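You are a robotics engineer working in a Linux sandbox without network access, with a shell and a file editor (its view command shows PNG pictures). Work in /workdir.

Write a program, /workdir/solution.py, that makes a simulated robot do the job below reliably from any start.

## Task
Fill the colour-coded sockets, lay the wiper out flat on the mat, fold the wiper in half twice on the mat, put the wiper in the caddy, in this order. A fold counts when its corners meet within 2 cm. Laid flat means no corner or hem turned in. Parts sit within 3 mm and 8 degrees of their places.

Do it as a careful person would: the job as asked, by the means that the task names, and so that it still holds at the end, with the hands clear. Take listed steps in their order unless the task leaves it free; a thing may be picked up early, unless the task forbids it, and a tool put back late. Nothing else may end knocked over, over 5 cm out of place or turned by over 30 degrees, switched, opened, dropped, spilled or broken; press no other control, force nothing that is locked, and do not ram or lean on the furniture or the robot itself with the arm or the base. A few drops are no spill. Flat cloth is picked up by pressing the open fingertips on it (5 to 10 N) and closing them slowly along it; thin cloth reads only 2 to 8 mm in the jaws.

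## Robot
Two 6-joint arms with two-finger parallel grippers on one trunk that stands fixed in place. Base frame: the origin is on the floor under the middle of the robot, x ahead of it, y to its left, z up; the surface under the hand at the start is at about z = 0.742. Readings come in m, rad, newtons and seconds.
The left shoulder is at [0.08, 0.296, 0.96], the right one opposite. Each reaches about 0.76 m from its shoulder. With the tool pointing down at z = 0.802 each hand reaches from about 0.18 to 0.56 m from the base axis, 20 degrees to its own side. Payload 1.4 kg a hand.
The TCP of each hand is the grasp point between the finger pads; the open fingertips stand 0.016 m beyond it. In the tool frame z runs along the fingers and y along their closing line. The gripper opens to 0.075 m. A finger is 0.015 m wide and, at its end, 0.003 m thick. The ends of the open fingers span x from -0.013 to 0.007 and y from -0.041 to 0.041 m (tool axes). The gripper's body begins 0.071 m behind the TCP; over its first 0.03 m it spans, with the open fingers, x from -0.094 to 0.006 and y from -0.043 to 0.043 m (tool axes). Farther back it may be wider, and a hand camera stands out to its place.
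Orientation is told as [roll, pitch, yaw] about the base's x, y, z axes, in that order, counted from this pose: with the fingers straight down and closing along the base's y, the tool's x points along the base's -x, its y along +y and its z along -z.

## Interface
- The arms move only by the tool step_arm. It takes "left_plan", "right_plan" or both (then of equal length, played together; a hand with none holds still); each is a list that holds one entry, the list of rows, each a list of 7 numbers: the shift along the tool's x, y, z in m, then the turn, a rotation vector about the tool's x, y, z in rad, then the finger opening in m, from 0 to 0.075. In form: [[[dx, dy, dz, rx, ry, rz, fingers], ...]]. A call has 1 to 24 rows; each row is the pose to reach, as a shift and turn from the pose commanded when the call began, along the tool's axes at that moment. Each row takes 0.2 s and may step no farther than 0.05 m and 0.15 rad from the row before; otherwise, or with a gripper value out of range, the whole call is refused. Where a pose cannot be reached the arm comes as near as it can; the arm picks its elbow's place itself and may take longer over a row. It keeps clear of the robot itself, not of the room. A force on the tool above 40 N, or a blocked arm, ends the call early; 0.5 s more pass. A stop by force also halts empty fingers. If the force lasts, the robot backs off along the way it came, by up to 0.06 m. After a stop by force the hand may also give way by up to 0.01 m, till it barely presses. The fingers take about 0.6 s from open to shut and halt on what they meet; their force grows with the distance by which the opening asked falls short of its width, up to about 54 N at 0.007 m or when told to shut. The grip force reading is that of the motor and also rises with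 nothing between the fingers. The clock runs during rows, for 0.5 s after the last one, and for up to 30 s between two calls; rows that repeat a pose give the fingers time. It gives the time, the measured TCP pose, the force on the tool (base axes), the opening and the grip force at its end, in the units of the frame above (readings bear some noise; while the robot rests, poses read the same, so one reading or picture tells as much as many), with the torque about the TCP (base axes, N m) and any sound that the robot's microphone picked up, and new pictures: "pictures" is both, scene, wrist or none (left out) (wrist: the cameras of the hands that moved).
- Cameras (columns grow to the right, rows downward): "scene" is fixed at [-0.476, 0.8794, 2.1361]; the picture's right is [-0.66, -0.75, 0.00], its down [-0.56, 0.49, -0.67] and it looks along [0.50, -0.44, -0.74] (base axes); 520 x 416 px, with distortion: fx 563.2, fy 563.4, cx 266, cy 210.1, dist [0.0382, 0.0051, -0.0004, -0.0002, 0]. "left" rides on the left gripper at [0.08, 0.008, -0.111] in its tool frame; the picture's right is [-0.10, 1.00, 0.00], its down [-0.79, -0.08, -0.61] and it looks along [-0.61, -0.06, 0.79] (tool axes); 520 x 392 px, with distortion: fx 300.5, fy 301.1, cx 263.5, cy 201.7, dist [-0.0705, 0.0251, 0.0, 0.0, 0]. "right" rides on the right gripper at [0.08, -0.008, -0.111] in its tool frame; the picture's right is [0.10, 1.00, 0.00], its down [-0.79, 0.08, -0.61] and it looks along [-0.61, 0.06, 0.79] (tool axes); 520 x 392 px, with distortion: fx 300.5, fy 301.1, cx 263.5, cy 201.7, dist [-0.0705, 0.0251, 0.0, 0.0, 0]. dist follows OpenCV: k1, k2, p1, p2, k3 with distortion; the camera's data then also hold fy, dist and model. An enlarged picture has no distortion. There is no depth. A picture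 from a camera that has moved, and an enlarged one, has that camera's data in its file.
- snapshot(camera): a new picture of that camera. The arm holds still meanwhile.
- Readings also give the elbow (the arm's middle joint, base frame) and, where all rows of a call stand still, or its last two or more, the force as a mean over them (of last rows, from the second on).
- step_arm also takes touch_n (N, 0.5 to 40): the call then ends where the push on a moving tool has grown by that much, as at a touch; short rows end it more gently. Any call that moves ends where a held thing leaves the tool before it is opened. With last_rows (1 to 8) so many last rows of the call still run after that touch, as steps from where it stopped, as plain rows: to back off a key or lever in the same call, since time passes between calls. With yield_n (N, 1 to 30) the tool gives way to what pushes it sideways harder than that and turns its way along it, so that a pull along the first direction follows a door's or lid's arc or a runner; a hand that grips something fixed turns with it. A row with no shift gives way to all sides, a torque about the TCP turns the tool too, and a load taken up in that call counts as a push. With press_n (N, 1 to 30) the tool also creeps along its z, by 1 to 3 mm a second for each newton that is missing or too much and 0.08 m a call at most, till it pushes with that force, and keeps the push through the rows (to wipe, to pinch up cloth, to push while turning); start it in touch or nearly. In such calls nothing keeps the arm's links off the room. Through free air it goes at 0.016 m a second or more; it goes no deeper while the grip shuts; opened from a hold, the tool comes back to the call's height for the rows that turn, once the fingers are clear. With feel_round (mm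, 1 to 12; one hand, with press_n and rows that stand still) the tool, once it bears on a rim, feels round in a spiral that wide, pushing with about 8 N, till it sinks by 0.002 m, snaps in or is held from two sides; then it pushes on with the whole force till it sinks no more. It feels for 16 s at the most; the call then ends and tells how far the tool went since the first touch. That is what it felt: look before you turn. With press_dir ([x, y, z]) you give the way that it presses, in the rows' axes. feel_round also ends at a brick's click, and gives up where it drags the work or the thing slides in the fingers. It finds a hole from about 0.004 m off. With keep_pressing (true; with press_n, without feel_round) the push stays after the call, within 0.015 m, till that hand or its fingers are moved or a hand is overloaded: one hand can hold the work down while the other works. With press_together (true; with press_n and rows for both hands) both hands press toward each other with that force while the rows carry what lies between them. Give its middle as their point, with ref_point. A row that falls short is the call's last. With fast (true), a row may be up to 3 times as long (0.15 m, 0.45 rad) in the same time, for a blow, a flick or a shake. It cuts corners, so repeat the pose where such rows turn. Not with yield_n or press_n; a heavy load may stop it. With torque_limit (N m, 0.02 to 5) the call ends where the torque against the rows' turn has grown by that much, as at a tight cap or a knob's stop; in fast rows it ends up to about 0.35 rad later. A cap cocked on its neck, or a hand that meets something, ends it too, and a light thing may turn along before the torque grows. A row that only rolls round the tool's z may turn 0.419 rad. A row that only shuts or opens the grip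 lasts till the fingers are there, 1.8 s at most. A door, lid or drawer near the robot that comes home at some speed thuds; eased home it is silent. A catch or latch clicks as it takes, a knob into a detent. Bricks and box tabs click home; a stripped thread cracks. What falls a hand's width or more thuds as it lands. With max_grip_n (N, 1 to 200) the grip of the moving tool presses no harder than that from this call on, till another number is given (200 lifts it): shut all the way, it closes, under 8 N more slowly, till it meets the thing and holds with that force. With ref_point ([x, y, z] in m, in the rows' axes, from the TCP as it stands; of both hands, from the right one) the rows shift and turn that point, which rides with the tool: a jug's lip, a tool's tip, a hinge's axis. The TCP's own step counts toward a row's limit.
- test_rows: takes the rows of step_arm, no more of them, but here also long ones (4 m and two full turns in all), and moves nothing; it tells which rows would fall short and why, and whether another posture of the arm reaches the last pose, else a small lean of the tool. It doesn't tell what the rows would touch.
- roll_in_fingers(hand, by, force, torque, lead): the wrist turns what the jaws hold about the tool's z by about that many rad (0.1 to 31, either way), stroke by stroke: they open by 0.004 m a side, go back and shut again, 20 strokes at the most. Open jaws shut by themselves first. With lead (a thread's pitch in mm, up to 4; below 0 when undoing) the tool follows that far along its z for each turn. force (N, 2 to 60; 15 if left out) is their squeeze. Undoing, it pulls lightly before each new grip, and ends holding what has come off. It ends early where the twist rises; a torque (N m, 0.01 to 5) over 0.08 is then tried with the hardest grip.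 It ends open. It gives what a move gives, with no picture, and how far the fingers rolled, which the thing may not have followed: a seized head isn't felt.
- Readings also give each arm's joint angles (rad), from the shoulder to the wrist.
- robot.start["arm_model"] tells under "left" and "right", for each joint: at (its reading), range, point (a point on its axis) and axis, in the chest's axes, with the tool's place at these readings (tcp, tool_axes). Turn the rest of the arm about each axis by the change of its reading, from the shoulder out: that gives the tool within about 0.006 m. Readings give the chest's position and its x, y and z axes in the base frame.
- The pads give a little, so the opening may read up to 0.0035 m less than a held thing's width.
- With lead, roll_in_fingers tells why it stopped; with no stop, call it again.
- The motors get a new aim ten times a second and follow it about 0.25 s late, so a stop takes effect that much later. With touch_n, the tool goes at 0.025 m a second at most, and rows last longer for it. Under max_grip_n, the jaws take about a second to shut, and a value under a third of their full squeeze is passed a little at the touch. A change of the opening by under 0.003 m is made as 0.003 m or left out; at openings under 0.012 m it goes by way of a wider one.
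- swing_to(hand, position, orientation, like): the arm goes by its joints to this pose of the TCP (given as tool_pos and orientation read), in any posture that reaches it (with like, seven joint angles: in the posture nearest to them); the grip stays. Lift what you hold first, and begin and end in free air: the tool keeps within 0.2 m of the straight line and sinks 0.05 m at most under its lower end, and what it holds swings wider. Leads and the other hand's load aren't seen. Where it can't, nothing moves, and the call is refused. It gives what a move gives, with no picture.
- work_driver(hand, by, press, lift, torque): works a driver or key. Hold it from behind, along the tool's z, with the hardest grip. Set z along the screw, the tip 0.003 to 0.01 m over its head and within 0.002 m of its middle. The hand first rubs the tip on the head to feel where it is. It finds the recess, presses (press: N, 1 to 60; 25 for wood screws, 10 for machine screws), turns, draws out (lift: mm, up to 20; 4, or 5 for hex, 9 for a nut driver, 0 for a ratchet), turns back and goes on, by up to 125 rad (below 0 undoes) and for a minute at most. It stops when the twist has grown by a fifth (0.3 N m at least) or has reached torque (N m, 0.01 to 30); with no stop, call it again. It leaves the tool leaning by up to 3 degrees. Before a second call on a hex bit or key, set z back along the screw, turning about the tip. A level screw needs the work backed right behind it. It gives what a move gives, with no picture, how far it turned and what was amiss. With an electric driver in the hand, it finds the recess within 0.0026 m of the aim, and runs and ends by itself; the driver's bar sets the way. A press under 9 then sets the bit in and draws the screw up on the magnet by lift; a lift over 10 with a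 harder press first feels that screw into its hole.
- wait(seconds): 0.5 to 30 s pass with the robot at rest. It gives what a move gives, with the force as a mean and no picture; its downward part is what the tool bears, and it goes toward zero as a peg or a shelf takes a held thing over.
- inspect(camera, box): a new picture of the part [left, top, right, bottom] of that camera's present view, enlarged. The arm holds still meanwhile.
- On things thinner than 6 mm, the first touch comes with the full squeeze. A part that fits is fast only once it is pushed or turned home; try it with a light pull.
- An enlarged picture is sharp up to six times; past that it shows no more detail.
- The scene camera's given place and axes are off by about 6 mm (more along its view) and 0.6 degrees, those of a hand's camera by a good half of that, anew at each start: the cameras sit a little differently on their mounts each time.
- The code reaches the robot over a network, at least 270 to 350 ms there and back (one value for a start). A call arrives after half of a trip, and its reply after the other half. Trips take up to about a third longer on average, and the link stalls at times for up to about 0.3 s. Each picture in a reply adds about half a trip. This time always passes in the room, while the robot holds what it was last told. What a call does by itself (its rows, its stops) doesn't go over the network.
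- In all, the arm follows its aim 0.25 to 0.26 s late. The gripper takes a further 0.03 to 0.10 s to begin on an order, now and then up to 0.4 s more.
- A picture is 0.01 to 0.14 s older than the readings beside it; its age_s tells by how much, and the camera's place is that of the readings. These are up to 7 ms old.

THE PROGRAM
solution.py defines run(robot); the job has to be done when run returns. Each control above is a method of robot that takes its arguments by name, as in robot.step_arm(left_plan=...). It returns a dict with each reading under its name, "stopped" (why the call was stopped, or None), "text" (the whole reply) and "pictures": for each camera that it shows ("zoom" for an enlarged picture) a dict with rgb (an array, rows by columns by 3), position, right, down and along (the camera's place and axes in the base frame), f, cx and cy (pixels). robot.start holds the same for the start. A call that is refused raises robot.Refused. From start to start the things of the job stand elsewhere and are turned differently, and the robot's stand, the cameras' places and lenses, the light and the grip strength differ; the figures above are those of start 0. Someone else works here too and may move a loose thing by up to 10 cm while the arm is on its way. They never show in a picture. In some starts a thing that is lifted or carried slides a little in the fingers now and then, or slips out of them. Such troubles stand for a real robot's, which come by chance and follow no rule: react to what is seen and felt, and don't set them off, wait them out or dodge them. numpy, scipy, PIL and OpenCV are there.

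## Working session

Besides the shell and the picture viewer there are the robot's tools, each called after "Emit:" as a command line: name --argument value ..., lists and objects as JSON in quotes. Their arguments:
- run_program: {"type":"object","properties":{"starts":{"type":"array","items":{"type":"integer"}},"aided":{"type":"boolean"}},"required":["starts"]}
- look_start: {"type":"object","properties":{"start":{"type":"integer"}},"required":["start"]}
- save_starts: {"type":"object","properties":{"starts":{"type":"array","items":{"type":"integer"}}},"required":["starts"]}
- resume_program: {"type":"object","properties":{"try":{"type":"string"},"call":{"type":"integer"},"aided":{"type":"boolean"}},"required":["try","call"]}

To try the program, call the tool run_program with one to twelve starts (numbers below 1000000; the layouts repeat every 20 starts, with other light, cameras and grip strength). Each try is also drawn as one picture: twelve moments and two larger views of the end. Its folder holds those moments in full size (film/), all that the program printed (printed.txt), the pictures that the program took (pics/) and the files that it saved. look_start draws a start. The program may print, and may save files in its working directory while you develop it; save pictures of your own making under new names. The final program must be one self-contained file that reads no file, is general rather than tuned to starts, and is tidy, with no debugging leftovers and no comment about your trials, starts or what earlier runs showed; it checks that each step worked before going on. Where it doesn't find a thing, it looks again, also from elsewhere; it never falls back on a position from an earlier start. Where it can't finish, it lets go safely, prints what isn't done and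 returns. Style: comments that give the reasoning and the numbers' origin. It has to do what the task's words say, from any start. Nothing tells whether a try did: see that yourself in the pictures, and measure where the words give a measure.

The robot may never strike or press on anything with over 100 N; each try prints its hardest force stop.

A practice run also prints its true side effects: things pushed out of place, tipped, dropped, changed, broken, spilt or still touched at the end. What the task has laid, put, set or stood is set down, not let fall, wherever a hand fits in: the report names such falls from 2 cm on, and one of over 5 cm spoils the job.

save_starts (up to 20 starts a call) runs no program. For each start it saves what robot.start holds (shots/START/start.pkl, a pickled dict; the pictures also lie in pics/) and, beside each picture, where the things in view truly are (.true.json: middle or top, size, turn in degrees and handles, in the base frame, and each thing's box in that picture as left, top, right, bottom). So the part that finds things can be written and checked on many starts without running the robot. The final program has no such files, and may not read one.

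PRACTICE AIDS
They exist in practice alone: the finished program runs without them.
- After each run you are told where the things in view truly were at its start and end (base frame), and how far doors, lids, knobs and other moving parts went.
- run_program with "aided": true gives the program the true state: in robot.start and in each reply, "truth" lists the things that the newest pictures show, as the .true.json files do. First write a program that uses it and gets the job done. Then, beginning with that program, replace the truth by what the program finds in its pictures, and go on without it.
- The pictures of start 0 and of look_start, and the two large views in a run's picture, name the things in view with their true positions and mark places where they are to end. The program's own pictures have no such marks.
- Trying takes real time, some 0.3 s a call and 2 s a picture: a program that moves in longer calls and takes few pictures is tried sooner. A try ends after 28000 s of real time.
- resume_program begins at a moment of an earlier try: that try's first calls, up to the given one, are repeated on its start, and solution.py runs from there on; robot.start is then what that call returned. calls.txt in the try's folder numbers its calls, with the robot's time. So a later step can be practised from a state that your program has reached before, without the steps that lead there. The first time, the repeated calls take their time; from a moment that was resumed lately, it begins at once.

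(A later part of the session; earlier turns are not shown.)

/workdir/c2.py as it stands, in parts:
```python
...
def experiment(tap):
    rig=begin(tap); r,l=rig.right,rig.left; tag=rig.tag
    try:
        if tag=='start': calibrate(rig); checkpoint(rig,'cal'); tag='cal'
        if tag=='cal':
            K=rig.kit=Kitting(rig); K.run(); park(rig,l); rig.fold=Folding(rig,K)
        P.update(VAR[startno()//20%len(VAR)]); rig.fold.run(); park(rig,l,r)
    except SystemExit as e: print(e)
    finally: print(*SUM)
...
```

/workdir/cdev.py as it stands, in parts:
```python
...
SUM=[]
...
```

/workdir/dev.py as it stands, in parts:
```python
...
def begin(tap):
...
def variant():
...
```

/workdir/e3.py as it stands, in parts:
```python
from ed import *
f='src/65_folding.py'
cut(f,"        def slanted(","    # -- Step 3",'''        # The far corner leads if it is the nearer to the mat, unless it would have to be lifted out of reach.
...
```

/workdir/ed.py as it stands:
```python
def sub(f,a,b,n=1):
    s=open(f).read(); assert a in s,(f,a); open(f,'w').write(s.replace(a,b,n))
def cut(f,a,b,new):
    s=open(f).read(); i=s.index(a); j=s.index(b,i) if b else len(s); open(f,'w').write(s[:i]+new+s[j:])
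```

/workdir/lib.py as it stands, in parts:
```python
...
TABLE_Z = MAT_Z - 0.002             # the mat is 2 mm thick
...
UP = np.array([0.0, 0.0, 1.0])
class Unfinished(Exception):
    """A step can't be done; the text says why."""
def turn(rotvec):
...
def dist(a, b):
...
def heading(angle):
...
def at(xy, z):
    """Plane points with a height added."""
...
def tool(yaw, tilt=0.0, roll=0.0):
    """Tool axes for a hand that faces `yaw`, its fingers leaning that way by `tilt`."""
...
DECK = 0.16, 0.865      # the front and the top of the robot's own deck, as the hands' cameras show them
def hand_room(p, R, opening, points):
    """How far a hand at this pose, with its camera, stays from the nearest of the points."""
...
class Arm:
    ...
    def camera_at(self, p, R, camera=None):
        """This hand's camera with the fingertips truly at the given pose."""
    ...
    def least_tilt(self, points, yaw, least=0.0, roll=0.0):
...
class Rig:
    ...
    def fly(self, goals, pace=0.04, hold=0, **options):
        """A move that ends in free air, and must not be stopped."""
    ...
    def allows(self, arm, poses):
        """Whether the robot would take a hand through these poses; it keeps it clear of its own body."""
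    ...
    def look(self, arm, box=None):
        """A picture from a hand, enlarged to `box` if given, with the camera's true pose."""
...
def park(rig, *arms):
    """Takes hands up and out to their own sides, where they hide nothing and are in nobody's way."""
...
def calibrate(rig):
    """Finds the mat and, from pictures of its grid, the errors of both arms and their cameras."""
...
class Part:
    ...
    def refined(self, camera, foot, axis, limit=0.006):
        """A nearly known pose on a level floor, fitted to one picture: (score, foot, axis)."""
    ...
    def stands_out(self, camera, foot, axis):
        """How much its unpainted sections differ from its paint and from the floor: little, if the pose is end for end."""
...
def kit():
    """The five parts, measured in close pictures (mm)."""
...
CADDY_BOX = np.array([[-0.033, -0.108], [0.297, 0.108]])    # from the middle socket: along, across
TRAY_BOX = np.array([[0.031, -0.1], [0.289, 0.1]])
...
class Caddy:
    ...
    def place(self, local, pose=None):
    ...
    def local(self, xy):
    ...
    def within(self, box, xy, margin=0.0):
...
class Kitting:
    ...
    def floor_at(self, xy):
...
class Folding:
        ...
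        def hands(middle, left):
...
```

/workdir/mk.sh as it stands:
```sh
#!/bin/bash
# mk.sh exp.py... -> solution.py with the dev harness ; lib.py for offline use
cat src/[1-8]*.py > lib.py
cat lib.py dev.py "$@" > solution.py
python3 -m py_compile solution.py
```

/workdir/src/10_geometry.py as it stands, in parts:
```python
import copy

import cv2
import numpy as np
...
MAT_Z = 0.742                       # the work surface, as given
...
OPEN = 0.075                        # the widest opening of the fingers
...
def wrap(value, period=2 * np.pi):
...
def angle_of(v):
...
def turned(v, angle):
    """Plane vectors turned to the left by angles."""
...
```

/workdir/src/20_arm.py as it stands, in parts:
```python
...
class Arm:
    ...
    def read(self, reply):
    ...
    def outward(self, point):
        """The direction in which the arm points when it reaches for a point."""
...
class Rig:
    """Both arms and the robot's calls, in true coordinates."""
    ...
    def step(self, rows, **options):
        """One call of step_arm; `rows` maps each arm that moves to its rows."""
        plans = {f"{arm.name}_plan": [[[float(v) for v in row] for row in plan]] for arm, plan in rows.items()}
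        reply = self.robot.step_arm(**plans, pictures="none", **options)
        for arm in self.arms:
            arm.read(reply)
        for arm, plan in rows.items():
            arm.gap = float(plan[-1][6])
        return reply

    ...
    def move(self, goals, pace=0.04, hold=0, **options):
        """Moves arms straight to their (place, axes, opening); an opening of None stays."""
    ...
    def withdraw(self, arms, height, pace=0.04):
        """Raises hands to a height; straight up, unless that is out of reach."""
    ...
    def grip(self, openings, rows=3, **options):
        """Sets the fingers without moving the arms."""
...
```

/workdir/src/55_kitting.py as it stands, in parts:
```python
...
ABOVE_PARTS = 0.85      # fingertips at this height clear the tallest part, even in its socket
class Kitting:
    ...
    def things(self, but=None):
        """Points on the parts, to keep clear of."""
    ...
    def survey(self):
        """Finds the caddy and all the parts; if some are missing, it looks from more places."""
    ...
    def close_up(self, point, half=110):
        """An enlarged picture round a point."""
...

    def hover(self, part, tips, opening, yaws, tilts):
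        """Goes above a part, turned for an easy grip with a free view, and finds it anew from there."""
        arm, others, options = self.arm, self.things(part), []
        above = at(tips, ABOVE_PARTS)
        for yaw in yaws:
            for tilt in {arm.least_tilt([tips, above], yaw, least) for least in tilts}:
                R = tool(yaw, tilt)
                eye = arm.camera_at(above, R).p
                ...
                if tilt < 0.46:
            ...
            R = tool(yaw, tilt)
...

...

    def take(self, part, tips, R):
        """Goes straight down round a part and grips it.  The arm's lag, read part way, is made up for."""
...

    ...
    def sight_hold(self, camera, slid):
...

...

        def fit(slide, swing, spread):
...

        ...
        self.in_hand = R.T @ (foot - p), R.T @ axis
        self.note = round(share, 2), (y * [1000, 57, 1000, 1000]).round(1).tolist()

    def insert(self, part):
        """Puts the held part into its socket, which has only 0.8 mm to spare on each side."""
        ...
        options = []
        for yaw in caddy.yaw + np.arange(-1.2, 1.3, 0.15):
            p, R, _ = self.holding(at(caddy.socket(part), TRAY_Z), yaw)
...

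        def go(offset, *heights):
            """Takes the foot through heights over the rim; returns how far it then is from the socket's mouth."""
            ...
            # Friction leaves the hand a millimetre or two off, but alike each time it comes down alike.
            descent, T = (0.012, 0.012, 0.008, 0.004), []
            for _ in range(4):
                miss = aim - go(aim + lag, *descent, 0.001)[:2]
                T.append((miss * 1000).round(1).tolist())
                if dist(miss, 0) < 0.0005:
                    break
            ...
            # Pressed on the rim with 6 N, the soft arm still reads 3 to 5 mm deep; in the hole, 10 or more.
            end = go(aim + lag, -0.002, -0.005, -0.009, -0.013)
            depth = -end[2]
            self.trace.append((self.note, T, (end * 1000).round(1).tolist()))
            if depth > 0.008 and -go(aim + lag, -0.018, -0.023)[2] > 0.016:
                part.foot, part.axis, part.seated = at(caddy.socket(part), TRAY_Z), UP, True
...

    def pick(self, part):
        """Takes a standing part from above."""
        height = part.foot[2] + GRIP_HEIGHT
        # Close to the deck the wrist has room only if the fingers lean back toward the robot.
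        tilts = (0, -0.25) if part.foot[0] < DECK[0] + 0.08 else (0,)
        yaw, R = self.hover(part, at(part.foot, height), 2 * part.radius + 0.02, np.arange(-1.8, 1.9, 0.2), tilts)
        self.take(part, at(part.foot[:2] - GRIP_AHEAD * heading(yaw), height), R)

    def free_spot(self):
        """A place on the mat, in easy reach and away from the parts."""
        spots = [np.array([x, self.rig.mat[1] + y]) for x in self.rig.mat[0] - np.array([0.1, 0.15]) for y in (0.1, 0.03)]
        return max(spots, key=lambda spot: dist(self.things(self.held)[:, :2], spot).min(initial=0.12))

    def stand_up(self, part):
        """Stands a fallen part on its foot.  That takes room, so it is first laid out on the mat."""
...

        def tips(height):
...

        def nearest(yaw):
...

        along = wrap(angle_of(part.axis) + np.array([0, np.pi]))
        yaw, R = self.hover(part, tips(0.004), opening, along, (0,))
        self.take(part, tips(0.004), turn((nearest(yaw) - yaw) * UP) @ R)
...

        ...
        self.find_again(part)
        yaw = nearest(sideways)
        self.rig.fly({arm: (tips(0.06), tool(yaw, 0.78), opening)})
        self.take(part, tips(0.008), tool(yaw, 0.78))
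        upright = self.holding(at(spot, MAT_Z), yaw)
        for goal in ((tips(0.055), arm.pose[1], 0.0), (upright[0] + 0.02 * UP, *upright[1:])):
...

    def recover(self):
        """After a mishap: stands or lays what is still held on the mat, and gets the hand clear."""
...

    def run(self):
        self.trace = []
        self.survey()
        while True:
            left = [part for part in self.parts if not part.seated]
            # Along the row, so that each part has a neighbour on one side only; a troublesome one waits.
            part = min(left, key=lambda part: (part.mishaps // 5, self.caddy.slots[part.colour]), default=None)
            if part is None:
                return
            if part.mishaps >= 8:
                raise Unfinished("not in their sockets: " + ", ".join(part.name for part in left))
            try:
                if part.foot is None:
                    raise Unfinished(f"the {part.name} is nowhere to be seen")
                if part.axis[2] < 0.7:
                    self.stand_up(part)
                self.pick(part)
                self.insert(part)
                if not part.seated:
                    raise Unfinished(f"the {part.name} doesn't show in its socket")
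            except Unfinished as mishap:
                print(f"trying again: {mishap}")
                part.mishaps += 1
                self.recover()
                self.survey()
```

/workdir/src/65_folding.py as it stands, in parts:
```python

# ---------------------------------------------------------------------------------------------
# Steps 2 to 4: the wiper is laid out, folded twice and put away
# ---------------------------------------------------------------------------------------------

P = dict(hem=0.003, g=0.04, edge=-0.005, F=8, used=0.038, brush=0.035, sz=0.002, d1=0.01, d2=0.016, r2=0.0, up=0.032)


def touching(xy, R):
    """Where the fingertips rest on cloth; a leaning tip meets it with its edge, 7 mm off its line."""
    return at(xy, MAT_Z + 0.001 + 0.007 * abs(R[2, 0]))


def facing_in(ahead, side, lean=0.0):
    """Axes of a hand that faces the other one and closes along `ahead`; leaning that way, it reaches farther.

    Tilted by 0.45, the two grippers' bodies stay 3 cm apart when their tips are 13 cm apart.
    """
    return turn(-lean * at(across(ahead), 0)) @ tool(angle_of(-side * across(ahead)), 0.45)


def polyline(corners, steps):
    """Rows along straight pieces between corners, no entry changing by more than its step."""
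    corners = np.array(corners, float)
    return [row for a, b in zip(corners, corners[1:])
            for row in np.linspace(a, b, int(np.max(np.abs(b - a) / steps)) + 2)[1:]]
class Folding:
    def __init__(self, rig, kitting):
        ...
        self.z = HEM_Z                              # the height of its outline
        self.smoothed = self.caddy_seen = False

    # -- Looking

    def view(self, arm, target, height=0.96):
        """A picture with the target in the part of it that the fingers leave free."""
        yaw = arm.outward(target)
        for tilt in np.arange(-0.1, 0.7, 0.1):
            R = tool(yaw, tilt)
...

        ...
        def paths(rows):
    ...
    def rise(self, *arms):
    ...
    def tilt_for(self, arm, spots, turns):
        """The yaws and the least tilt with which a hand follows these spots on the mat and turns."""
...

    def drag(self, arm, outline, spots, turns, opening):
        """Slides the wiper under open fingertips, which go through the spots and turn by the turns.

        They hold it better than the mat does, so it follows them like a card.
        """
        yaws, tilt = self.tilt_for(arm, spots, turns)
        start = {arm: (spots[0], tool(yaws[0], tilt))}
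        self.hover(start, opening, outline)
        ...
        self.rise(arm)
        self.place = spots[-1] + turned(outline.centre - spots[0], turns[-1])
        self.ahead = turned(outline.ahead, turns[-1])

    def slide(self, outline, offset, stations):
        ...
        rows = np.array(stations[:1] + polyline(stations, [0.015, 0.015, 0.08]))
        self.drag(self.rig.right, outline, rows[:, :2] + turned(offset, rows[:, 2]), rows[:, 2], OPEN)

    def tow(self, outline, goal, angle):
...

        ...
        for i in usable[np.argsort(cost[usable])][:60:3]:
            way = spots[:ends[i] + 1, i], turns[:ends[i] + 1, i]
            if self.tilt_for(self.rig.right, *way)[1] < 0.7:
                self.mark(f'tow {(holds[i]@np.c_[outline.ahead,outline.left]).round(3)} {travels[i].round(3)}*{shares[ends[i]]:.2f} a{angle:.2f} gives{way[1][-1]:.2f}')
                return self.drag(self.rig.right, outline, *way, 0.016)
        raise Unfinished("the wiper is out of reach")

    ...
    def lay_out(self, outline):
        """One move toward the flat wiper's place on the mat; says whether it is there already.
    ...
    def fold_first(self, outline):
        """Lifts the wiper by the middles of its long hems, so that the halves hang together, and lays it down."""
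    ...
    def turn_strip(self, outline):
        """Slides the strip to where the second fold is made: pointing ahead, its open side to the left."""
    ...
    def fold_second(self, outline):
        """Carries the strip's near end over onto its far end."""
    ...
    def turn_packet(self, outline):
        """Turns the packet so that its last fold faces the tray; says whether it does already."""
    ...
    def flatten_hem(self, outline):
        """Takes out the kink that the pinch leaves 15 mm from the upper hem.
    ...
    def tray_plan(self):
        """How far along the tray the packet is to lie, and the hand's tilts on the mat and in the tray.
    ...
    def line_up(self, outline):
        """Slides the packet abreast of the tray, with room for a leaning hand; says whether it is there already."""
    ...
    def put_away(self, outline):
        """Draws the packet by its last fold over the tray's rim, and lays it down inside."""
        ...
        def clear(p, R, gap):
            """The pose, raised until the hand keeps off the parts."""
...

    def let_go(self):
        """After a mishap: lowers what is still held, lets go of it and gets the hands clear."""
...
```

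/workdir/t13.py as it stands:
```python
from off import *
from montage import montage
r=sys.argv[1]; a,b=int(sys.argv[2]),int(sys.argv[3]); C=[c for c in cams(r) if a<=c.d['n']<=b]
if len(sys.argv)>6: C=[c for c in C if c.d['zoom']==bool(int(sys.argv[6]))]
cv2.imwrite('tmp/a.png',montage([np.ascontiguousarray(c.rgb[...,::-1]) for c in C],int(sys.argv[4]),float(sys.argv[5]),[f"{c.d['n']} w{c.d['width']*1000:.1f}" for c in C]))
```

```bash
cd /workdir && python3 - <<'EOF'
from ed import *
f='src/55_kitting.py'
cut(f,"    def hover(self, part","    def take(self",'''    def hover(self, part, tips, opening, yaws):
        """Goes above a part, turned for an easy grip with a free view, and finds it anew from there."""
        arm, others, options = self.arm, self.things(part), []
        above = at(tips, ABOVE_PARTS)
        # Close to the deck the wrist has room only if the hand leans away from it.
        for lean in (0, 0.28) if tips[0] < DECK[0] + 0.1 else (0,):
            for yaw in yaws:
                tilt = arm.least_tilt([tips, above], yaw)
                R = turn([0, lean, 0]) @ tool(yaw, tilt)
                eye = arm.camera_at(above, R).p
                past_deck = np.interp(DECK[1], [TABLE_Z, eye[2]], [tips[0] - part.radius, eye[0]]) - DECK[0]
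                room = min([hand_room(tips + up * UP, R, opening, others) for up in (0, 0.02, 0.04)] + [0.012])
                # A hemmed-in part is taken only when waiting for its neighbours to go hasn't helped.
                if tilt < 0.46 and (room > 0.002 or part.mishaps > 4):
                    # Chance decides between equals, so a second try is not the same as the first.
                    options.append((200 * room + 20 * min(past_deck, 0) - 2 * (tilt + lean) - 0.1 * abs(yaw - 0.3)
                                    - 2 * lean * abs(np.sin(yaw)) + 0.3 * self.chance.random() * part.mishaps, yaw, R))
        for _, yaw, R in sorted(options, key=lambda option: -option[0]):
            if self.rig.allows(arm, [(above, R), (tips - [0.006, 0, 0], R)]):
                self.rig.fly({arm: (above, R, opening)}, hold=1)
                self.find_again(part)
                return yaw, R
        part.mishaps = max(part.mishaps, 4)
        raise Unfinished(f"the {part.name} is out of reach")

    def find_again(self, part):
        camera = self.close_up(part.foot + part.middle * part.axis)
        fits = [part.refined(camera, part.foot, part.axis, 0.015)]
        if part.axis[2] < 0.7:      # from afar, a lying part can be seen end for end
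            fits.append(part.refined(camera, part.foot + 2 * part.middle * part.axis, -part.axis, 0.015))
        score, foot, axis = max(fits, key=lambda fit: fit[0] + part.stands_out(camera, *fit[1:]))
        if score < 0.45:
            self.glimpses = [self.rig.look(self.arm)]
            raise Unfinished(f"the {part.name} is no longer where it was")
        part.foot, part.axis = foot, axis

''')
sub(f,'''        # Close to the deck the wrist has room only if the fingers lean back toward the robot.
        tilts = (0, -0.25) if part.foot[0] < DECK[0] + 0.08 else (0,)
''','')
sub(f,"np.arange(-1.8, 1.9, 0.2), tilts)","np.arange(-1.8, 1.9, 0.2))")
sub(f,"opening, along, (0,))","opening, along)")
sub(f,"        self.note = round(share, 2), (y * [1000, 57, 1000, 1000]).round(1).tolist()\n","")
sub(f,"descent, T = (0.012, 0.012, 0.008, 0.004), []","descent = 0.012, 0.012, 0.008, 0.004")
sub(f,"                T.append((miss * 1000).round(1).tolist())\n","")
sub(f,'''            end = go(aim + lag, -0.002, -0.005, -0.009, -0.013)
            depth = -end[2]
            self.trace.append((self.note, T, (end * 1000).round(1).tolist()))
''','''            depth = -go(aim + lag, -0.002, -0.005, -0.009, -0.013)[2]
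''')
sub(f,"np.arange(-1.2, 1.3, 0.15)","np.arange(-1.5, 1.6, 0.15)")
cut(f,"        spots = [np.array([x, self.rig.mat[1] + y])","        return max(spots",'''        near = max(self.rig.mat[0] - 0.16, DECK[0] + 0.16)      # a hand that leans back has to clear the deck
        spots = [np.array([near + x, self.rig.mat[1] + y]) for y in (0.11, 0.04) for x in (0, 0.06)]
''')
sub(f,".min(initial=0.12))",".min(initial=0.1))")
sub(f,'''        yaw = nearest(sideways)
        self.rig.fly({arm: (tips(0.06)''','''        yaw = nearest(sideways)
        if part.axis[:2] @ heading(yaw) > 0:
            raise Unfinished(f"the {part.name} lies the other way round")
        self.rig.fly({arm: (tips(0.06)''')
cut(f,"    def run(self):",None,'''    def run(self):
        """Fills the sockets that are still empty."""
        shaken, part = False, None
        for _ in range(30):
            try:
                if shaken:
                    self.recover()
                if shaken or part is None:
                    self.survey()
                shaken, left = False, [part for part in self.parts if not part.seated]
                if not left:
                    return
                # Along the row, so that each part has a neighbour on one side only; a troublesome one waits.
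                part = min(left, key=lambda part: (part.mishaps // 5, self.caddy.slots[part.colour]))
                if part.mishaps >= 10:
                    break
                self.fill(part)
            except Unfinished as mishap:
                print(f"trying again: {mishap}")
                shaken = True
                if part:
                    part.mishaps += 1
        raise Unfinished("not in their sockets: " + ", ".join(part.name for part in self.parts if not part.seated))
''')
sub(f,"    def recover(self):",'''    def fill(self, part):
        if part.foot is None:
            raise Unfinished(f"the {part.name} is nowhere to be seen")
        if part.axis[2] < 0.7:
            self.stand_up(part)
        self.pick(part)
        self.insert(part)
        if not part.seated:
            raise Unfinished(f"the {part.name} doesn't show in its socket")

    def recover(self):''')
EOF
./mk.sh cdev.py c2.py; grep -n "note\|trace" src/*.py; sed -n '/def stand_up/,/def fill/p' src/55_kitting.py | head -24; cat k5.py | head -30
```

```text
    def stand_up(self, part):
        """Stands a fallen part on its foot.  That takes room, so it is first laid out on the mat."""
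        arm, opening = self.arm, 2 * part.radius + 0.016

        def tips(height):
            return part.foot + 0.031 * part.axis + (height - part.radius) * UP

        def nearest(yaw):
            return yaw + wrap(angle_of(part.axis) - yaw, np.pi)

        along = wrap(angle_of(part.axis) + np.array([0, np.pi]))
        yaw, R = self.hover(part, tips(0.004), opening, along)
        self.take(part, tips(0.004), turn((nearest(yaw) - yaw) * UP) @ R)
        # Facing across its arm, the hand can lean far forward and far back.
        spot, (_, R) = self.free_spot(), arm.pose
        sideways = arm.outward(spot) + np.pi / 2
        facing = sideways if part.axis[:2] @ heading(yaw) < 0 else sideways - np.pi
        self.carry((at(arm.pose[0], arm.pose[0][2] + 0.012), R))
        halfway = turn(wrap(arm.outward(spot) - yaw) * UP) @ R
        self.carry((at(spot, MAT_Z + 0.02), halfway))
        self.set_down((at(spot, MAT_Z + 0.004), turn(wrap(facing - yaw) * UP) @ R))

        # Gripped with the fingers leaning 45 degrees toward its foot, it is upright when they lean as far back.
        self.rig.fly({arm: (at(spot, ABOVE_PARTS), tool(arm.outward(spot)), opening)})
from lib import *
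import pickle
st=pickle.load(open('shots/0/start.pkl','rb')); L=Arm(st,'left')
def ax(tilt,lean): return turn([0,-lean,0])@tool(-np.pi/2,tilt)
for tilt in (0.3,0.45):
  for y in (-0.03,0,0.03,0.06):
    print('tilt',tilt,'y',y,'lean',{x:round(float(L.least_lean([np.array([x,y,0.752])],lambda l:ax(tilt,l))),2) for x in (.47,.51,.54,.56,.59,.62,.64)})
# room to the first socketed part
for tilt in (0.2,0.3,0.45):
    P=np.array([[0,0,z] for z in np.linspace(.76,.828,8)])
    print(tilt,[(d,round(min(hand_room(np.array([x,-d,0.745]),ax(tilt,0),0.045,P) for x in np.arange(-.1,.1,.01))*1e3)) for d in (.13,.14,.15,.16,.17)])
# transfer: closing along y, pitch needed
for x,y in ((.46,.04),(.56,.04),(.56,.3),(.56,.14),(.61,.14),(.61,.4)):
    print(x,y,[round(float(L.least_lean([np.array([x,y,0.745]),np.array([x,y,0.8])],lambda t:tool(0,t,r))),2) for r in (0,-0.2,-0.5)])
```

```bash
cd /workdir && cat > x8.py <<'EOF'
def experiment(tap):
    rig=begin(tap); K=Kitting(rig); K.run(); park(rig,rig.left)
EOF
./mk.sh cdev.py x8.py
```

```text
(no output)
```

Emit:
resume_program --try "103_start13" --call 188 --aided true

```text
start 13: the program ran to its end; ended at 527 s after 140 calls; force stops 0; side effects: none; picture: runs/117_start13/film.png
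truly, at the start (base frame, m): oil dropper middle [0.348, 0.388, 0.782], turned -39.0 degrees; tip brush middle [0.267, 0.164, 0.776], turned 2.0 degrees; green gauge middle [0.259, 0.267, 0.773], turned -45.0 degrees; red gauge middle [0.194, 0.119, 0.773], turned 40.0 degrees; wax stick middle [0.236, 0.429, 0.771], turned -58.0 degrees; wiper middle [0.437, -0.477, 0.742], its own corners [[0.231, -0.427, 0.742], [0.342, -0.67, 0.742], [0.649, -0.529, 0.741], [0.529, -0.279, 0.743]], 99% lying open; mat top [0.42, -0.12, 0.742], turned -90.0 degrees; caddy top [0.488, 0.225, 0.744], turned -90.0 degrees; caddy middle [0.46, 0.225, 0.752], turned -90.0 degrees
truly, at the end (base frame, m): oil dropper middle [0.349, 0.301, 0.786], turned -11.0 degrees; tip brush middle [0.349, 0.261, 0.78], turned -41.0 degrees; green gauge middle [0.349, 0.222, 0.776], turned -149.0 degrees; red gauge middle [0.348, 0.181, 0.776], turned 94.0 degrees; wax stick middle [0.348, 0.141, 0.774], turned -62.0 degrees; wiper middle [0.437, -0.477, 0.742], its own corners [[0.231, -0.427, 0.742], [0.342, -0.67, 0.742], [0.649, -0.529, 0.741], [0.529, -0.279, 0.743]], 99% lying open; mat top [0.42, -0.12, 0.742], turned -90.0 degrees; caddy top [0.509, 0.221, 0.744], turned -90.0 degrees; caddy middle [0.481, 0.221, 0.752], turned -90.0 degrees
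truly, parts that move: spares box lid flap turns from 90 (shut) to 0 (open) degrees: 0 at the start, 0 to 0 on the way, 0 at the end
loose state cal
```

```bash
cd /workdir && for r in runs/09[3-9]* runs/10[0-3]*; do l=$(grep -o '\[[0-9.]*,[0-9.]*\] P[0-9]*([^)]*)\( P[0-9]*\(([^)]*)\)\?\)\{0,2\}' $r/printed.txt | head -1); [ -n "$l" ] && echo "${r:5} $l"; done; python3 t13.py 103_start18 292 316 3 0.8
```

```text
095_start14 [3.7,6.6] P19(1,3,2|9,2,17|7,-2,15) P19 P20(1,4,2|19,2,7|15,0,7)
095_start16 [3.8,3.8] P21(1,3,2|5,-1,17|-0,-10,19) P21 P16(1,2,2|12,-0,10|9,-5,10)
095_start18 [7.1,3.7] P25(1,1,2|-9,-1,21|-15,-6,19) P24 P15(2,2,2|4,2,14|-3,0,13)
095_start3 [3.7,3.7] P27(3,2,2|-6,1,17|-18,-5,19) P25(2,2,2|-6,1,17|-14,-6,19) P13(3,2,2|3,2,12|-1,-4,10)
095_start6 [3.8,3.8] P19(-0,4,2|5,0,18|1,-6,17) P18 P18(1,3,2|14,-0,12|8,-6,8)
103_start0 [3.6,7.0] P18(-0,3,2|2,5,17|-0,2,18) P18 P14(-1,3,1|11,5,7|9,2,8)
103_start1 [3.8,3.8] P17(1,3,2|5,-3,16|0,-5,15) P17 P16(1,2,1|14,-3,8|9,-5,8)
103_start11 [3.9,3.9] P24(3,1,1|-4,-2,17|-12,-6,19) P23(3,2,1|-3,-2,17|-9,-5,19) P13(3,1,2|5,-2,9|-1,-4,12)
103_start12 [4.0,4.4] P22(2,2,2|-1,-1,17|-7,-9,19) P21 P15(1,3,2|8,-0,12|4,-6,13)
103_start17 [3.6,7.6] P18(-0,4,2|2,4,17|-6,2,16) P18 P18(1,4,1|10,4,14|4,3,9)
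103_start18 [6.5,3.7] P48(5,2,1|34,-7,13|-14,-4,18)
103_start19 [9.2,3.7] P24(1,3,2|-3,3,15|-15,5,18) P22 P21(1,3,2|1,4,11|-12,4,17)
103_start4 [3.9,6.1] P29(1,3,2|-11,8,16|-20,1,21) P29 P13(2,3,2|-1,7,10|-5,5,11)
103_start5 [3.8,3.8] P27(1,2,2|-4,-0,17|-18,-6,19) P24(1,2,2|-3,0,17|-14,-6,19) P14(1,2,2|4,-0,13|-1,-3,11)
103_start8 [4.6,3.7] P19(1,3,2|1,0,19|-7,-4,16) P19 P16(1,2,2|8,-0,14|-0,-1,7)
103_start9 [4.3,3.9] P23(1,2,2|-2,-1,18|-9,-10,19) P23 P15(1,2,2|6,-1,13|3,-8,12)
```

View /workdir/tmp/a.png

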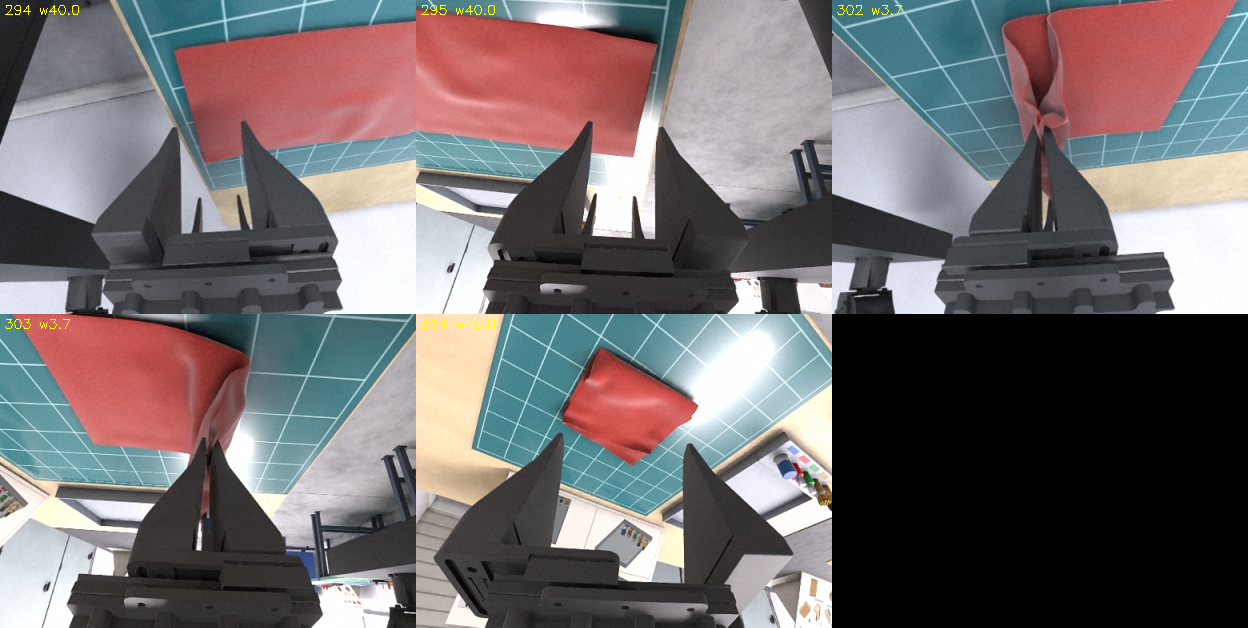

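```bash
cd /workdir && sed -n '/^def park/,$p' src/30_mat.py; sed -n '/    def place(self, local/,$p' src/50_parts.py
```

```text
def park(rig, *arms):
    """Takes hands up and out to their own sides, where they hide nothing and are in nobody's way."""
    if min(arm.pose[0][2] for arm in arms) < 0.85:      # the parts reach up to 0.83
        rig.withdraw(arms, 0.86)
    rig.fly({arm: (np.array([0.27, 0.42 * arm.side, 0.93]), tool(0), None) for arm in arms})


def calibrate(rig):
    """Finds the mat and, from pictures of its grid, the errors of both arms and their cameras."""
    park(rig, *rig.arms)
    scene = Camera(rig.robot.snapshot(camera="scene")["pictures"]["scene"])
    points = plane_grid((0.45, 0.0), (0.4, 0.6), 0.01)
    seen = opened(scene.sample(mat_colour(cv2.medianBlur(scene.rgb, 5), 1.3), at(points, MAT_Z)) > 0.5, 2)
    # If the scene camera can't see it, the first views are aimed at the table ahead.
    middle = np.percentile(points[seen], [3, 97], axis=0).mean(0) if seen.sum() > 200 else np.array([0.45, 0.0])

    # Ahead, to the arm's side, height, yaw toward the other side, tilt and roll: views that turn
    # each wrist joint both ways.  The later ones stand in for views that show too little grid.
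    views = [(-0.17, 0.04, 0.94, 0.3, 0.0, 0.0), (-0.03, 0.10, 0.88, 0.7, 0.45, 0.0),
             (-0.08, 0.06, 0.87, 1.45, 0.15, 0.15), (-0.16, -0.02, 0.87, 1.0, -0.1, -0.2),
             (-0.17, 0.12, 0.86, -0.2, 0.15, 0.15), (-0.11, 0.08, 0.87, 0.6, 0.0, 0.0),
             (-0.14, 0.0, 0.92, 0.8, 0.1, 0.0), (-0.2, 0.1, 0.9, 0.3, 0.2, -0.1), (-0.1, 0.14, 0.9, 1.1, 0.2, 0.0)]
    for arm in (rig.right, rig.left):
        cameras, tips = [], []
        between_tips = arm.camera_at(np.zeros(3), np.eye(3)).pixel(APEXES).mean(0)
        for ahead, aside, z, yaw, tilt, roll in views:
            p = at(middle + [ahead, aside * arm.side], z)
            R = tool(-yaw * arm.side, tilt, roll * arm.side)
            for _ in range(8):          # a view that is out of reach is taken from nearer by
                if arm.ease(p, R) < 0.05:
                    p[:2] -= 0.015 * heading(arm.outward(p))
            p[0] = max(p[0], 0.27)      # keeps the camera off the robot's own deck
            if arm.ease(p, R) < 0.02:
                continue
            rig.fly({arm: (p, R, OPEN)}, hold=1)
            camera = rig.look(arm)
            seen = fit_grid(camera, middle)
            if seen is None:
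                continue
            if not cameras:
                # The first view settles which cell is which.  For the first arm it also places the
                # mat, and with that the frame in which everything else is measured.
                if rig.mat is None:
                    middle = middle - (seen.p - camera.p)[:2]
                    seen = seen.placed(at(camera.p, seen.p[2]), seen.R)
                    middle = rig.mat = middle + mat_evidence([seen], middle)
                else:
                    seen = seen.placed(seen.p - at(mat_evidence([seen], middle), 0), seen.R)
            cameras.append(seen)
            arm.learn(seen)
            if len(cameras) >= 3:
                tips.append(rig.look(arm, np.r_[between_tips - [108, 81], between_tips + [108, 81]]))
            if len(cameras) >= 6:
                arm.apex_rays = find_fingertips(arm, tips)
                if arm.apex_rays is not None:
                    break
        if len(cameras) < 4 or np.any(np.abs(mat_evidence(cameras, middle)) > CELL / 2):
            raise Unfinished(f"the {arm.name} camera can't make out the mat's grid")
        arm.refit()
        park(rig, arm)
    def place(self, local, pose=None):
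        x, y, yaw = (*self.origin, self.yaw) if pose is None else pose
        local = np.asarray(local, float)
        return [x, y] + local[..., :1] * heading(yaw) + local[..., 1:] * across(heading(yaw))

    def local(self, xy):
        return (np.asarray(xy)[..., :2] - self.origin) @ np.c_[heading(self.yaw), across(heading(self.yaw))]

    def socket(self, part):
        return self.place([0, self.slots[part.colour] * PITCH])

    def within(self, box, xy, margin=0.0):
        local = self.local(xy)
        return ((local > box[0] - margin) & (local < box[1] + margin)).all(-1)

    def read_code(self, cameras):
        """Finds the row of five labels, and which colour is where; says whether it could."""
        labels = [label for camera in cameras for label in find_labels(camera)]
        for _, middle, along in labels:
            along = along * np.sign(along[1])       # the caddy's front faces the robot
            row = {}
            for colour, place, _ in labels:
                slot = round((place - middle) @ along / PITCH)
                if abs(slot) <= 2 and dist(place, middle + slot * PITCH * along) < 0.008:
                    row[colour] = slot
            if sorted(row.values()) == [-2, -1, 0, 1, 2]:
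                self.slots = row
                return any([self.sight(camera) for camera in cameras])
        return False

    def sight(self, camera):
        """Takes the pose from a picture that shows two labels or more; says whether it did."""
        labels = find_labels(camera)
        poses = []
        for colour, place, along in labels:
            for other, there, _ in labels:
                gap = (self.slots[other] - self.slots[colour]) * PITCH
                if gap > 0 and abs(dist(place, there) - gap) < 0.004 and abs(unit(there - place) @ along) > 0.97:
                    yaw = angle_of(there - place) - np.pi / 2
                    poses.append((gap, *self.place([-LABEL_AHEAD, -self.slots[colour] * PITCH], (*place, yaw)), yaw))
        if not poses:
            return False
        *origin, self.yaw = max(poses)[1:]
        self.origin = np.array(origin)
        return True

    def wire(self, pose):
        """The outlines of the labels, as fit_edges takes them."""
        corners = LABEL_HALF * [[-1, -1], [-1, 1], [1, 1], [1, -1], [-1, -1]]
        ring = np.concatenate([np.linspace(a, b, count)[1:-1]
                               for a, b, count in zip(corners, corners[1:], (12, 7, 12, 7))])
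        onward = ring + 0.001 * (np.abs(ring) < LABEL_HALF - 1e-6)
        middles = np.array([[[LABEL_AHEAD, slot * PITCH]] for slot in self.slots.values()])
        return tuple(at(self.place((middles + points).reshape(-1, 2), pose), STRIP_Z) for points in (ring, onward))
```

```bash
cd /workdir && grep -l "wiper is no longer" runs/*/printed.txt; cat > t32.py <<'EOF'
from off import *
# jumps of a thing while no fingertip is near it
cnt={}
for r in sorted(glob.glob('runs/*')):
    try: L=pickle.load(open(r+'/log.pkl','rb'))
    except Exception: continue
    last={}; hands=[]
    for i,(n,k,o) in enumerate(L):
        if 'left_tool_pos' in o: hands.append((i,np.array([o['left_tool_pos'],o['right_tool_pos']]),k))
        for t in o.get('truth') or []:
            if 'centre' not in t: continue
            c=np.array(t['centre']); nm=t['name']
            if nm in last and dist(c[:2],last[nm][0][:2])>0.025:
                H=[h for j,h,_ in hands if j>=last[nm][1]-1]
                if H:
                    H=np.concatenate(H); lim=.785 if nm in('wiper','caddy') else .80
                    near=dist(H[:,:2],last[nm][0][:2])<(.25 if nm in('wiper','caddy') else .05)
                    if not near.any() or H[near,2].min()>lim and abs(c[2]-last[nm][0][2])<.003:
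                        cnt.setdefault(nm,[]).append((r[5:],i,round(float(dist(H,last[nm][0]).min()),2)))
            last[nm]=c,i
for k,v in cnt.items(): print(k,len(v),v[-7:])
EOF
python3 t32.py
```

```text
runs/071_start0/printed.txt
runs/090_start18/printed.txt
runs/090_start7/printed.txt
runs/092_start13/printed.txt
wiper 7 [('021_start0', 18, 0.09), ('030_start0', 18, 0.13), ('048_start0', 27, 0.13), ('052_start0', 40, 0.09), ('056_start0', 27, 0.09), ('069_start0', 42, 0.12), ('110_start11', 32, 0.29)]
red gauge 13 [('095_start16', 108, 0.01), ('095_start18', 368, 0.17), ('103_start0', 76, 0.19), ('103_start17', 89, 0.0), ('103_start17', 99, 0.0), ('103_start17', 111, 0.0), ('112_start11', 25, 0.15)]
wax stick 9 [('037_start13', 51, 0.02), ('038_start17', 51, 0.02), ('090_start19', 54, 0.01), ('095_start18', 368, 0.16), ('103_start0', 73, 0.06), ('103_start13', 65, 0.02), ('112_start11', 25, 0.14)]
green gauge 12 [('090_start14', 132, 0.01), ('090_start14', 152, 0.01), ('095_start14', 114, 0.01), ('095_start14', 123, 0.0), ('095_start18', 368, 0.18), ('103_start13', 184, 0.06), ('112_start11', 25, 0.16)]
tip brush 6 [('036_start2', 120, 0.01), ('036_start5', 123, 0.02), ('036_start6', 122, 0.01), ('095_start18', 368, 0.18), ('103_start13', 330, 0.01), ('112_start11', 25, 0.16)]
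oil dropper 5 [('036_start4', 142, 0.01), ('036_start6', 143, 0.0), ('095_start18', 366, 0.22), ('095_start18', 368, 0.2), ('112_start11', 25, 0.18)]
caddy 1 [('112_start11', 24, 0.08)]
```

```bash
cd /workdir && python3 - <<'EOF'
from ed import *
f='src/65_folding.py'
sub(f,'''    def drag(self, arm, outline, spots, turns, opening):
        """Slides the wiper under open fingertips, which go through the spots and turn by the turns.

        They hold it better than the mat does, so it follows them like a card.
        """
        yaws, tilt = self.tilt_for(arm, spots, turns)
''','''    def drag(self, arm, outline, spots, yaws, tilt, opening):
        """Slides the wiper under open fingertips, which go through the spots and yaws.

        They hold it better than the mat does, so it follows them like a card.
        """
''')
sub(f,'''        self.place = spots[-1] + turned(outline.centre - spots[0], turns[-1])
        self.ahead = turned(outline.ahead, turns[-1])
''','''        self.place = spots[-1] + turned(outline.centre - spots[0], yaws[-1] - yaws[0])
        self.ahead = turned(outline.ahead, yaws[-1] - yaws[0])
''')
sub(f,'''        self.drag(self.rig.right, outline, rows[:, :2] + turned(offset, rows[:, 2]), rows[:, 2], OPEN)
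''','''        spots = rows[:, :2] + turned(offset, rows[:, 2])
        self.drag(self.rig.right, outline, spots, *self.tilt_for(self.rig.right, spots, rows[:, 2]), OPEN)
''')
cut(f,"            way = spots[:ends[i] + 1, i]","        raise Unfinished(\"the wiper is out of reach\")",'''            way = spots[:ends[i] + 1, i]
            yaws, tilt = self.tilt_for(self.rig.right, way, turns[:ends[i] + 1, i])
            if tilt < 0.7:
                return self.drag(self.rig.right, outline, way, yaws, tilt, 0.016)
''')
cut(f,"    def let_go(self):",None,'''    def settle(self, outline):
        """Slides a packet that lies across the rim on into the tray or, if it is mostly outside, back."""
        caddy = self.kitting.caddy
        along, first, last = self.tray_plan()
        here, aside = caddy.local(outline.centre)
        # It is held 4 cm off its middle, away from the rim, and no nearer to the parts than when it is put in.
        hold, goal, tilt = (0.04, 0.04, last) if aside > -0.1 else (-0.04, -0.25, first)
        rows = [(max(here, along), min(aside + hold, 0.06), 0),
                (along + max(along - here, 0), goal, wrap(caddy.yaw - angle_of(outline.ahead)))]
        rows = np.array(rows[:1] + polyline(rows, [0.015, 0.015, 0.08]))
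        spots, yaws = caddy.place(rows[:, :2]), caddy.yaw + rows[:, 2] - rows[-1, 2] / 2
        tilt = self.rig.left.least_tilt([at(xy, MAT_Z + z) for xy in spots[[0, -1]] for z in (0, 0.06)], caddy.yaw, tilt)
        self.drag(self.rig.left, outline, spots, yaws, tilt, 0.02)

    # -- The order of the work

    def recover(self):
        """After a mishap: lowers what is still held, lets go of it and gets the hands clear."""
        rig = self.rig
        for arm in rig.arms:
            p, R = arm.pose
            if arm.gap < 0.005 and arm.width > 0.001:
                rig.move({arm: (at(p, min(p[2], self.kitting.floor_at(p) + 0.012)), R, 0)}, pace=0.012)
        rig.grip({arm: max(arm.width, 0.03) for arm in rig.arms}, rows=4)
        self.rise(*rig.arms)
        rig.withdraw(rig.arms, 0.87)

    def advance(self):
        """Looks how far the work has got, and makes the next move; says whether it is all done."""
        outline, caddy = self.survey(), self.kitting.caddy
        self.mark('seen', outline)
        folds = outline.folds()
        if self.smoothed and not self.caddy_seen:
            self.kitting.run()      # makes sure of the parts again, and finds where the caddy now stands
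            self.caddy_seen = True
        if self.smoothed and caddy.within(CADDY_BOX, outline.corners).any():
            if folds == 2 and caddy.within(TRAY_BOX, outline.corners, 0.003).all():
                return True
            self.settle(outline)
        elif folds == 0:
            if self.lay_out(outline):
                self.fold_first(outline)
        elif folds == 1:
            if self.turn_strip(outline):
                self.fold_second(outline)
        elif folds is None:
            self.doubts += 1
            raise Unfinished("the wiper lies neither flat nor evenly folded")
        elif not self.smoothed:
            if self.turn_packet(outline):
                self.flatten_hem(outline)
                self.smoothed = True
        elif self.line_up(outline):
            self.put_away(outline)
        self.doubts = 0
        return False

    def run(self):
        """Lays the wiper out, folds it twice and puts it away; without mishaps that takes about 12 moves."""
        shaken = False
        for _ in range(30):
            try:
                if shaken:
                    self.recover()
                shaken = False
                if self.advance():
                    return
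            except Unfinished as mishap:
                if self.doubts > 2:
                    raise
                print(f"trying again: {mishap}")
                shaken = True
        raise Unfinished("the wiper's moves don't lead to the goal")

    def mark(self, tag, outline=None):
        pass
''')
sub(f,"        self.smoothed = self.caddy_seen = False\n","        self.smoothed = self.caddy_seen = False\n        self.doubts = 0                             # looks in a row that couldn't make out its shape\n")
sub(f,'''    def view(self, arm, target, height=0.96):
        """A picture with the target in the part of it that the fingers leave free."""
        yaw = arm.outward(target)
''','''    def view(self, arm, target):
        """A picture with the target in the part of it that the fingers leave free; after a doubt, from elsewhere."""
        yaw, height = arm.outward(target) + 0.3 * self.doubts * (-1) ** self.doubts, 0.96 - 0.02 * self.doubts
''')
sub(f,"used=0.038","used=0.040")
sub('src/20_arm.py','''        reply = self.robot.step_arm(**plans, pictures="none", **options)
''','''        try:
            reply = self.robot.step_arm(**plans, pictures="none", **options)
        except self.robot.Refused as refusal:
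            raise Unfinished(f"a move was refused: {refusal}") from None
''')
open('src/90_run.py','w').write('''

# ---------------------------------------------------------------------------------------------
# The job
# ---------------------------------------------------------------------------------------------

def run(robot):
    rig = Rig(robot)
    work = kitting = Kitting(rig)
    undone = "filling the sockets, and all that is to be done with the wiper"
    try:
        calibrate(rig)
        kitting.run()
        park(rig, rig.left)
        work, undone = Folding(rig, kitting), "getting the wiper, folded twice, into the caddy"
        work.run()
        print("done: the parts are in their sockets and the folded wiper is in the caddy")
    except Exception as reason:     # whatever has gone wrong, the hands must still let go and get clear
        print(f"not done: {undone} ({reason})")
        with suppress(Unfinished):
            work.recover()
    with suppress(Unfinished):
        park(rig, *rig.arms)
''')
sub('src/10_geometry.py',"import copy\n","import copy\nfrom contextlib import suppress\n")
sub('c2.py',"    except SystemExit as e: print(e)","    except (SystemExit,Unfinished) as e: print('FAILED',e)")
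EOF
cat > x9.py <<'EOF'
def experiment(tap):
    rig=begin(tap); rig.fold.doubts=0; V=eval(open('/workdir/tmp/vars').read())[variant()]
    go=Folding.go; st=[0]
    def go2(self,paths):
        arm=rig.left
        if not st[0] and arm in paths and len(paths[arm][0])==3 and len(paths[arm])>25:
            st[0]=1; rows=paths[arm]; k=[i for i,r in enumerate(rows) if rig.kit.caddy.local(r[0][:2])[1]>V][0]
            go(self,{arm:rows[:k]}); rig.grip({arm:.02}); rig.grip({arm:0}); go(self,{arm:rows[k:]})
        else: go(self,paths)
    Folding.go=go2
    try: rig.fold.run()
    except Unfinished as e: print(e)
    print(*SUM)
EOF
echo "[.02,-.06]" > tmp/vars; echo 0 > tmp/variant; ./mk.sh cdev.py x9.py
```

```text
(no output)
```

Emit:
resume_program --try "103_start11" --call 351 --aided true

```text
start 11: the program ran to its end; ended at 632 s after 43 calls; force stops 0; side effects: none; picture: runs/118_start11/film.png
truly, at the start (base frame, m): oil dropper middle [0.296, 0.458, 0.782], turned 135.0 degrees; tip brush middle [0.296, 0.29, 0.776], turned 40.0 degrees; green gauge middle [0.285, 0.353, 0.773], turned -71.0 degrees; red gauge middle [0.377, 0.485, 0.773], turned -61.0 degrees; wax stick middle [0.456, 0.438, 0.771], turned -56.0 degrees; wiper middle [0.389, -0.453, 0.741], its own corners [[0.229, -0.315, 0.742], [0.217, -0.582, 0.74], [0.554, -0.597, 0.741], [0.561, -0.319, 0.741]], 99% lying open; mat top [0.47, -0.07, 0.742], turned -90.0 degrees; caddy top [0.538, 0.275, 0.744], turned -90.0 degrees; caddy middle [0.51, 0.275, 0.752], turned -90.0 degrees
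truly, at the end (base frame, m): oil dropper middle [0.377, 0.355, 0.786], turned 163.0 degrees; tip brush middle [0.379, 0.314, 0.78], turned 67.0 degrees; green gauge middle [0.378, 0.275, 0.776], turned -85.0 degrees; red gauge middle [0.378, 0.234, 0.776], turned -31.0 degrees; wax stick middle [0.378, 0.194, 0.774], turned -61.0 degrees; wiper middle [0.516, 0.272, 0.748], its own corners [[0.594, 0.208, 0.757], [0.593, 0.206, 0.745], [0.596, 0.204, 0.747], [0.594, 0.204, 0.754]], 25% lying open; mat top [0.47, -0.07, 0.742], turned -90.0 degrees; caddy top [0.538, 0.275, 0.744], turned -90.0 degrees; caddy middle [0.51, 0.275, 0.752], turned -90.0 degrees
variant 0
356 seen t568 [[595,-35,13],[598,-36,1],[600,-39,3],[596,-41,10]] top15 w75.0,75.0 | size[169 138] flaw5 [3 3 2 1] err[5 4 4 2] uns0 folds2
369 seen t588 [[597,-140,13],[601,-141,1],[603,-144,3],[599,-146,10]] top15 w75.0,75.0 | size[169 138] flaw4 [3 3 3 3] err[5 3 3 2] uns0 folds2
376 scooped t603 [[597,-144,12],[601,-144,1],[602,-147,3],[599,-149,10]] top18 w3.7,75.0
382 in 0.14 0.00 0.00 t616 [[590,209,15],[590,208,3],[593,206,5],[590,206,12]] top31 w3.2,75.0
388 seen t623 [[591,210,15],[590,208,3],[593,206,5],[591,206,12]] top17 w75.0,75.0 | size[169 139] flaw6 [4 4 1 2] err[8 6 3 4] uns0 folds2
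P12(3,2,2|5,-2,9|-1,-3,12) P13 [3.7,18] in 0.14 0.00 0.00 cad0 P12(2,3,2|2,1,9|-2,1,12)
```

Emit:
resume_program --try "103_start11" --call 351 --aided true

```text
start 11: the program ran to its end; ended at 736 s after 103 calls; force stops 0; side effects: none; picture: runs/119_start11/film.png
truly, at the start (base frame, m): oil dropper middle [0.296, 0.458, 0.782], turned 135.0 degrees; tip brush middle [0.296, 0.29, 0.776], turned 40.0 degrees; green gauge middle [0.285, 0.353, 0.773], turned -71.0 degrees; red gauge middle [0.377, 0.485, 0.773], turned -61.0 degrees; wax stick middle [0.456, 0.438, 0.771], turned -56.0 degrees; wiper middle [0.389, -0.453, 0.741], its own corners [[0.229, -0.315, 0.742], [0.217, -0.582, 0.74], [0.554, -0.597, 0.741], [0.561, -0.319, 0.741]], 99% lying open; mat top [0.47, -0.07, 0.742], turned -90.0 degrees; caddy top [0.538, 0.275, 0.744], turned -90.0 degrees; caddy middle [0.51, 0.275, 0.752], turned -90.0 degrees
truly, at the end (base frame, m): oil dropper middle [0.377, 0.355, 0.786], turned 163.0 degrees; tip brush middle [0.379, 0.314, 0.78], turned 67.0 degrees; green gauge middle [0.378, 0.275, 0.776], turned -85.0 degrees; red gauge middle [0.378, 0.234, 0.776], turned -31.0 degrees; wax stick middle [0.378, 0.194, 0.774], turned -61.0 degrees; wiper middle [0.517, 0.282, 0.748], its own corners [[0.593, 0.214, 0.757], [0.592, 0.213, 0.745], [0.594, 0.21, 0.747], [0.592, 0.211, 0.754]], 26% lying open; mat top [0.47, -0.07, 0.742], turned -90.0 degrees; caddy top [0.538, 0.275, 0.744], turned -90.0 degrees; caddy middle [0.51, 0.275, 0.752], turned -90.0 degrees
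variant 1
356 seen t568 [[595,-35,13],[598,-36,1],[600,-39,3],[596,-41,10]] top15 w75.0,75.0 | size[169 138] flaw4 [3 4 2 1] err[5 4 3 2] uns0 folds2
369 seen t588 [[599,-139,13],[602,-140,1],[604,-143,3],[600,-145,10]] top15 w75.0,75.0 | size[169 138] flaw4 [3 4 3 3] err[4 3 3 3] uns0 folds2
376 scooped t603 [[598,-142,12],[602,-143,1],[603,-145,3],[600,-148,10]] top17 w5.1,75.0
381 in 0.14 0.00 0.00 t616 [[582,109,9],[583,109,1],[585,106,2],[582,104,5]] top30 w0.0,75.0
trying again: the left hand has no hold on the wiper
391 seen t629 [[582,109,9],[583,109,1],[585,106,2],[582,104,5]] top30 w29.9,75.0 | size[176  90] flaw4 [5 4 2 8] err[4 5 5 2] uns0 foldsNone
trying again: the wiper is no longer where it was
406 seen t651 [[582,109,9],[583,109,1],[585,106,2],[582,104,5]] top30 w75.0,75.0 | size[177 126] flaw12 [ 3  3 12 10] err[13 12  9 12] uns1 folds2
419 seen t675 [[587,10,13],[590,11,1],[591,7,2],[588,6,10]] top16 w20.2,75.0 | size[168 140] flaw4 [4 4 2 3] err[3 5 3 1] uns0 folds2
432 seen t695 [[600,-143,13],[602,-142,1],[604,-146,2],[601,-147,10]] top15 w20.2,75.0 | size[169 138] flaw4 [4 3 3 3] err[3 3 2 2] uns0 folds2
439 scooped t711 [[600,-146,13],[602,-145,1],[603,-148,2],[600,-150,10]] top19 w4.6,75.0
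442 in 0.14 0.00 0.00 t720 [[589,215,15],[589,215,3],[591,212,5],[589,213,12]] top36 w4.1,75.0
448 seen t726 [[590,216,15],[589,215,3],[591,212,5],[589,213,12]] top17 w75.0,75.0 | size[170 139] flaw5 [3 4 2 3] err[7 7 3 5] uns0 folds2
P12(3,2,2|5,-2,9|-1,-3,12) P12 [5.1,18] in 0.14 0.00 0.00 cad0 ? P8(3,2,1|5,-1,4|0,-1,8) P12(4,1,1|5,-2,9|1,-3,12) P12 [4.6,18] in 0.14 0.00 0.00 cad0 P12(3,2,2|2,0,9|-1,1,12)
```

```bash
cd /workdir && python3 - <<'EOF'
from ed import *
sub('x9.py',"rig.grip({arm:0}); go(self,{arm:rows[k:]})","raise Unfinished('let go')")
EOF
echo "[.01]" > tmp/vars; echo 0 > tmp/variant; ./mk.sh cdev.py x9.py
```

```text
(no output)
```

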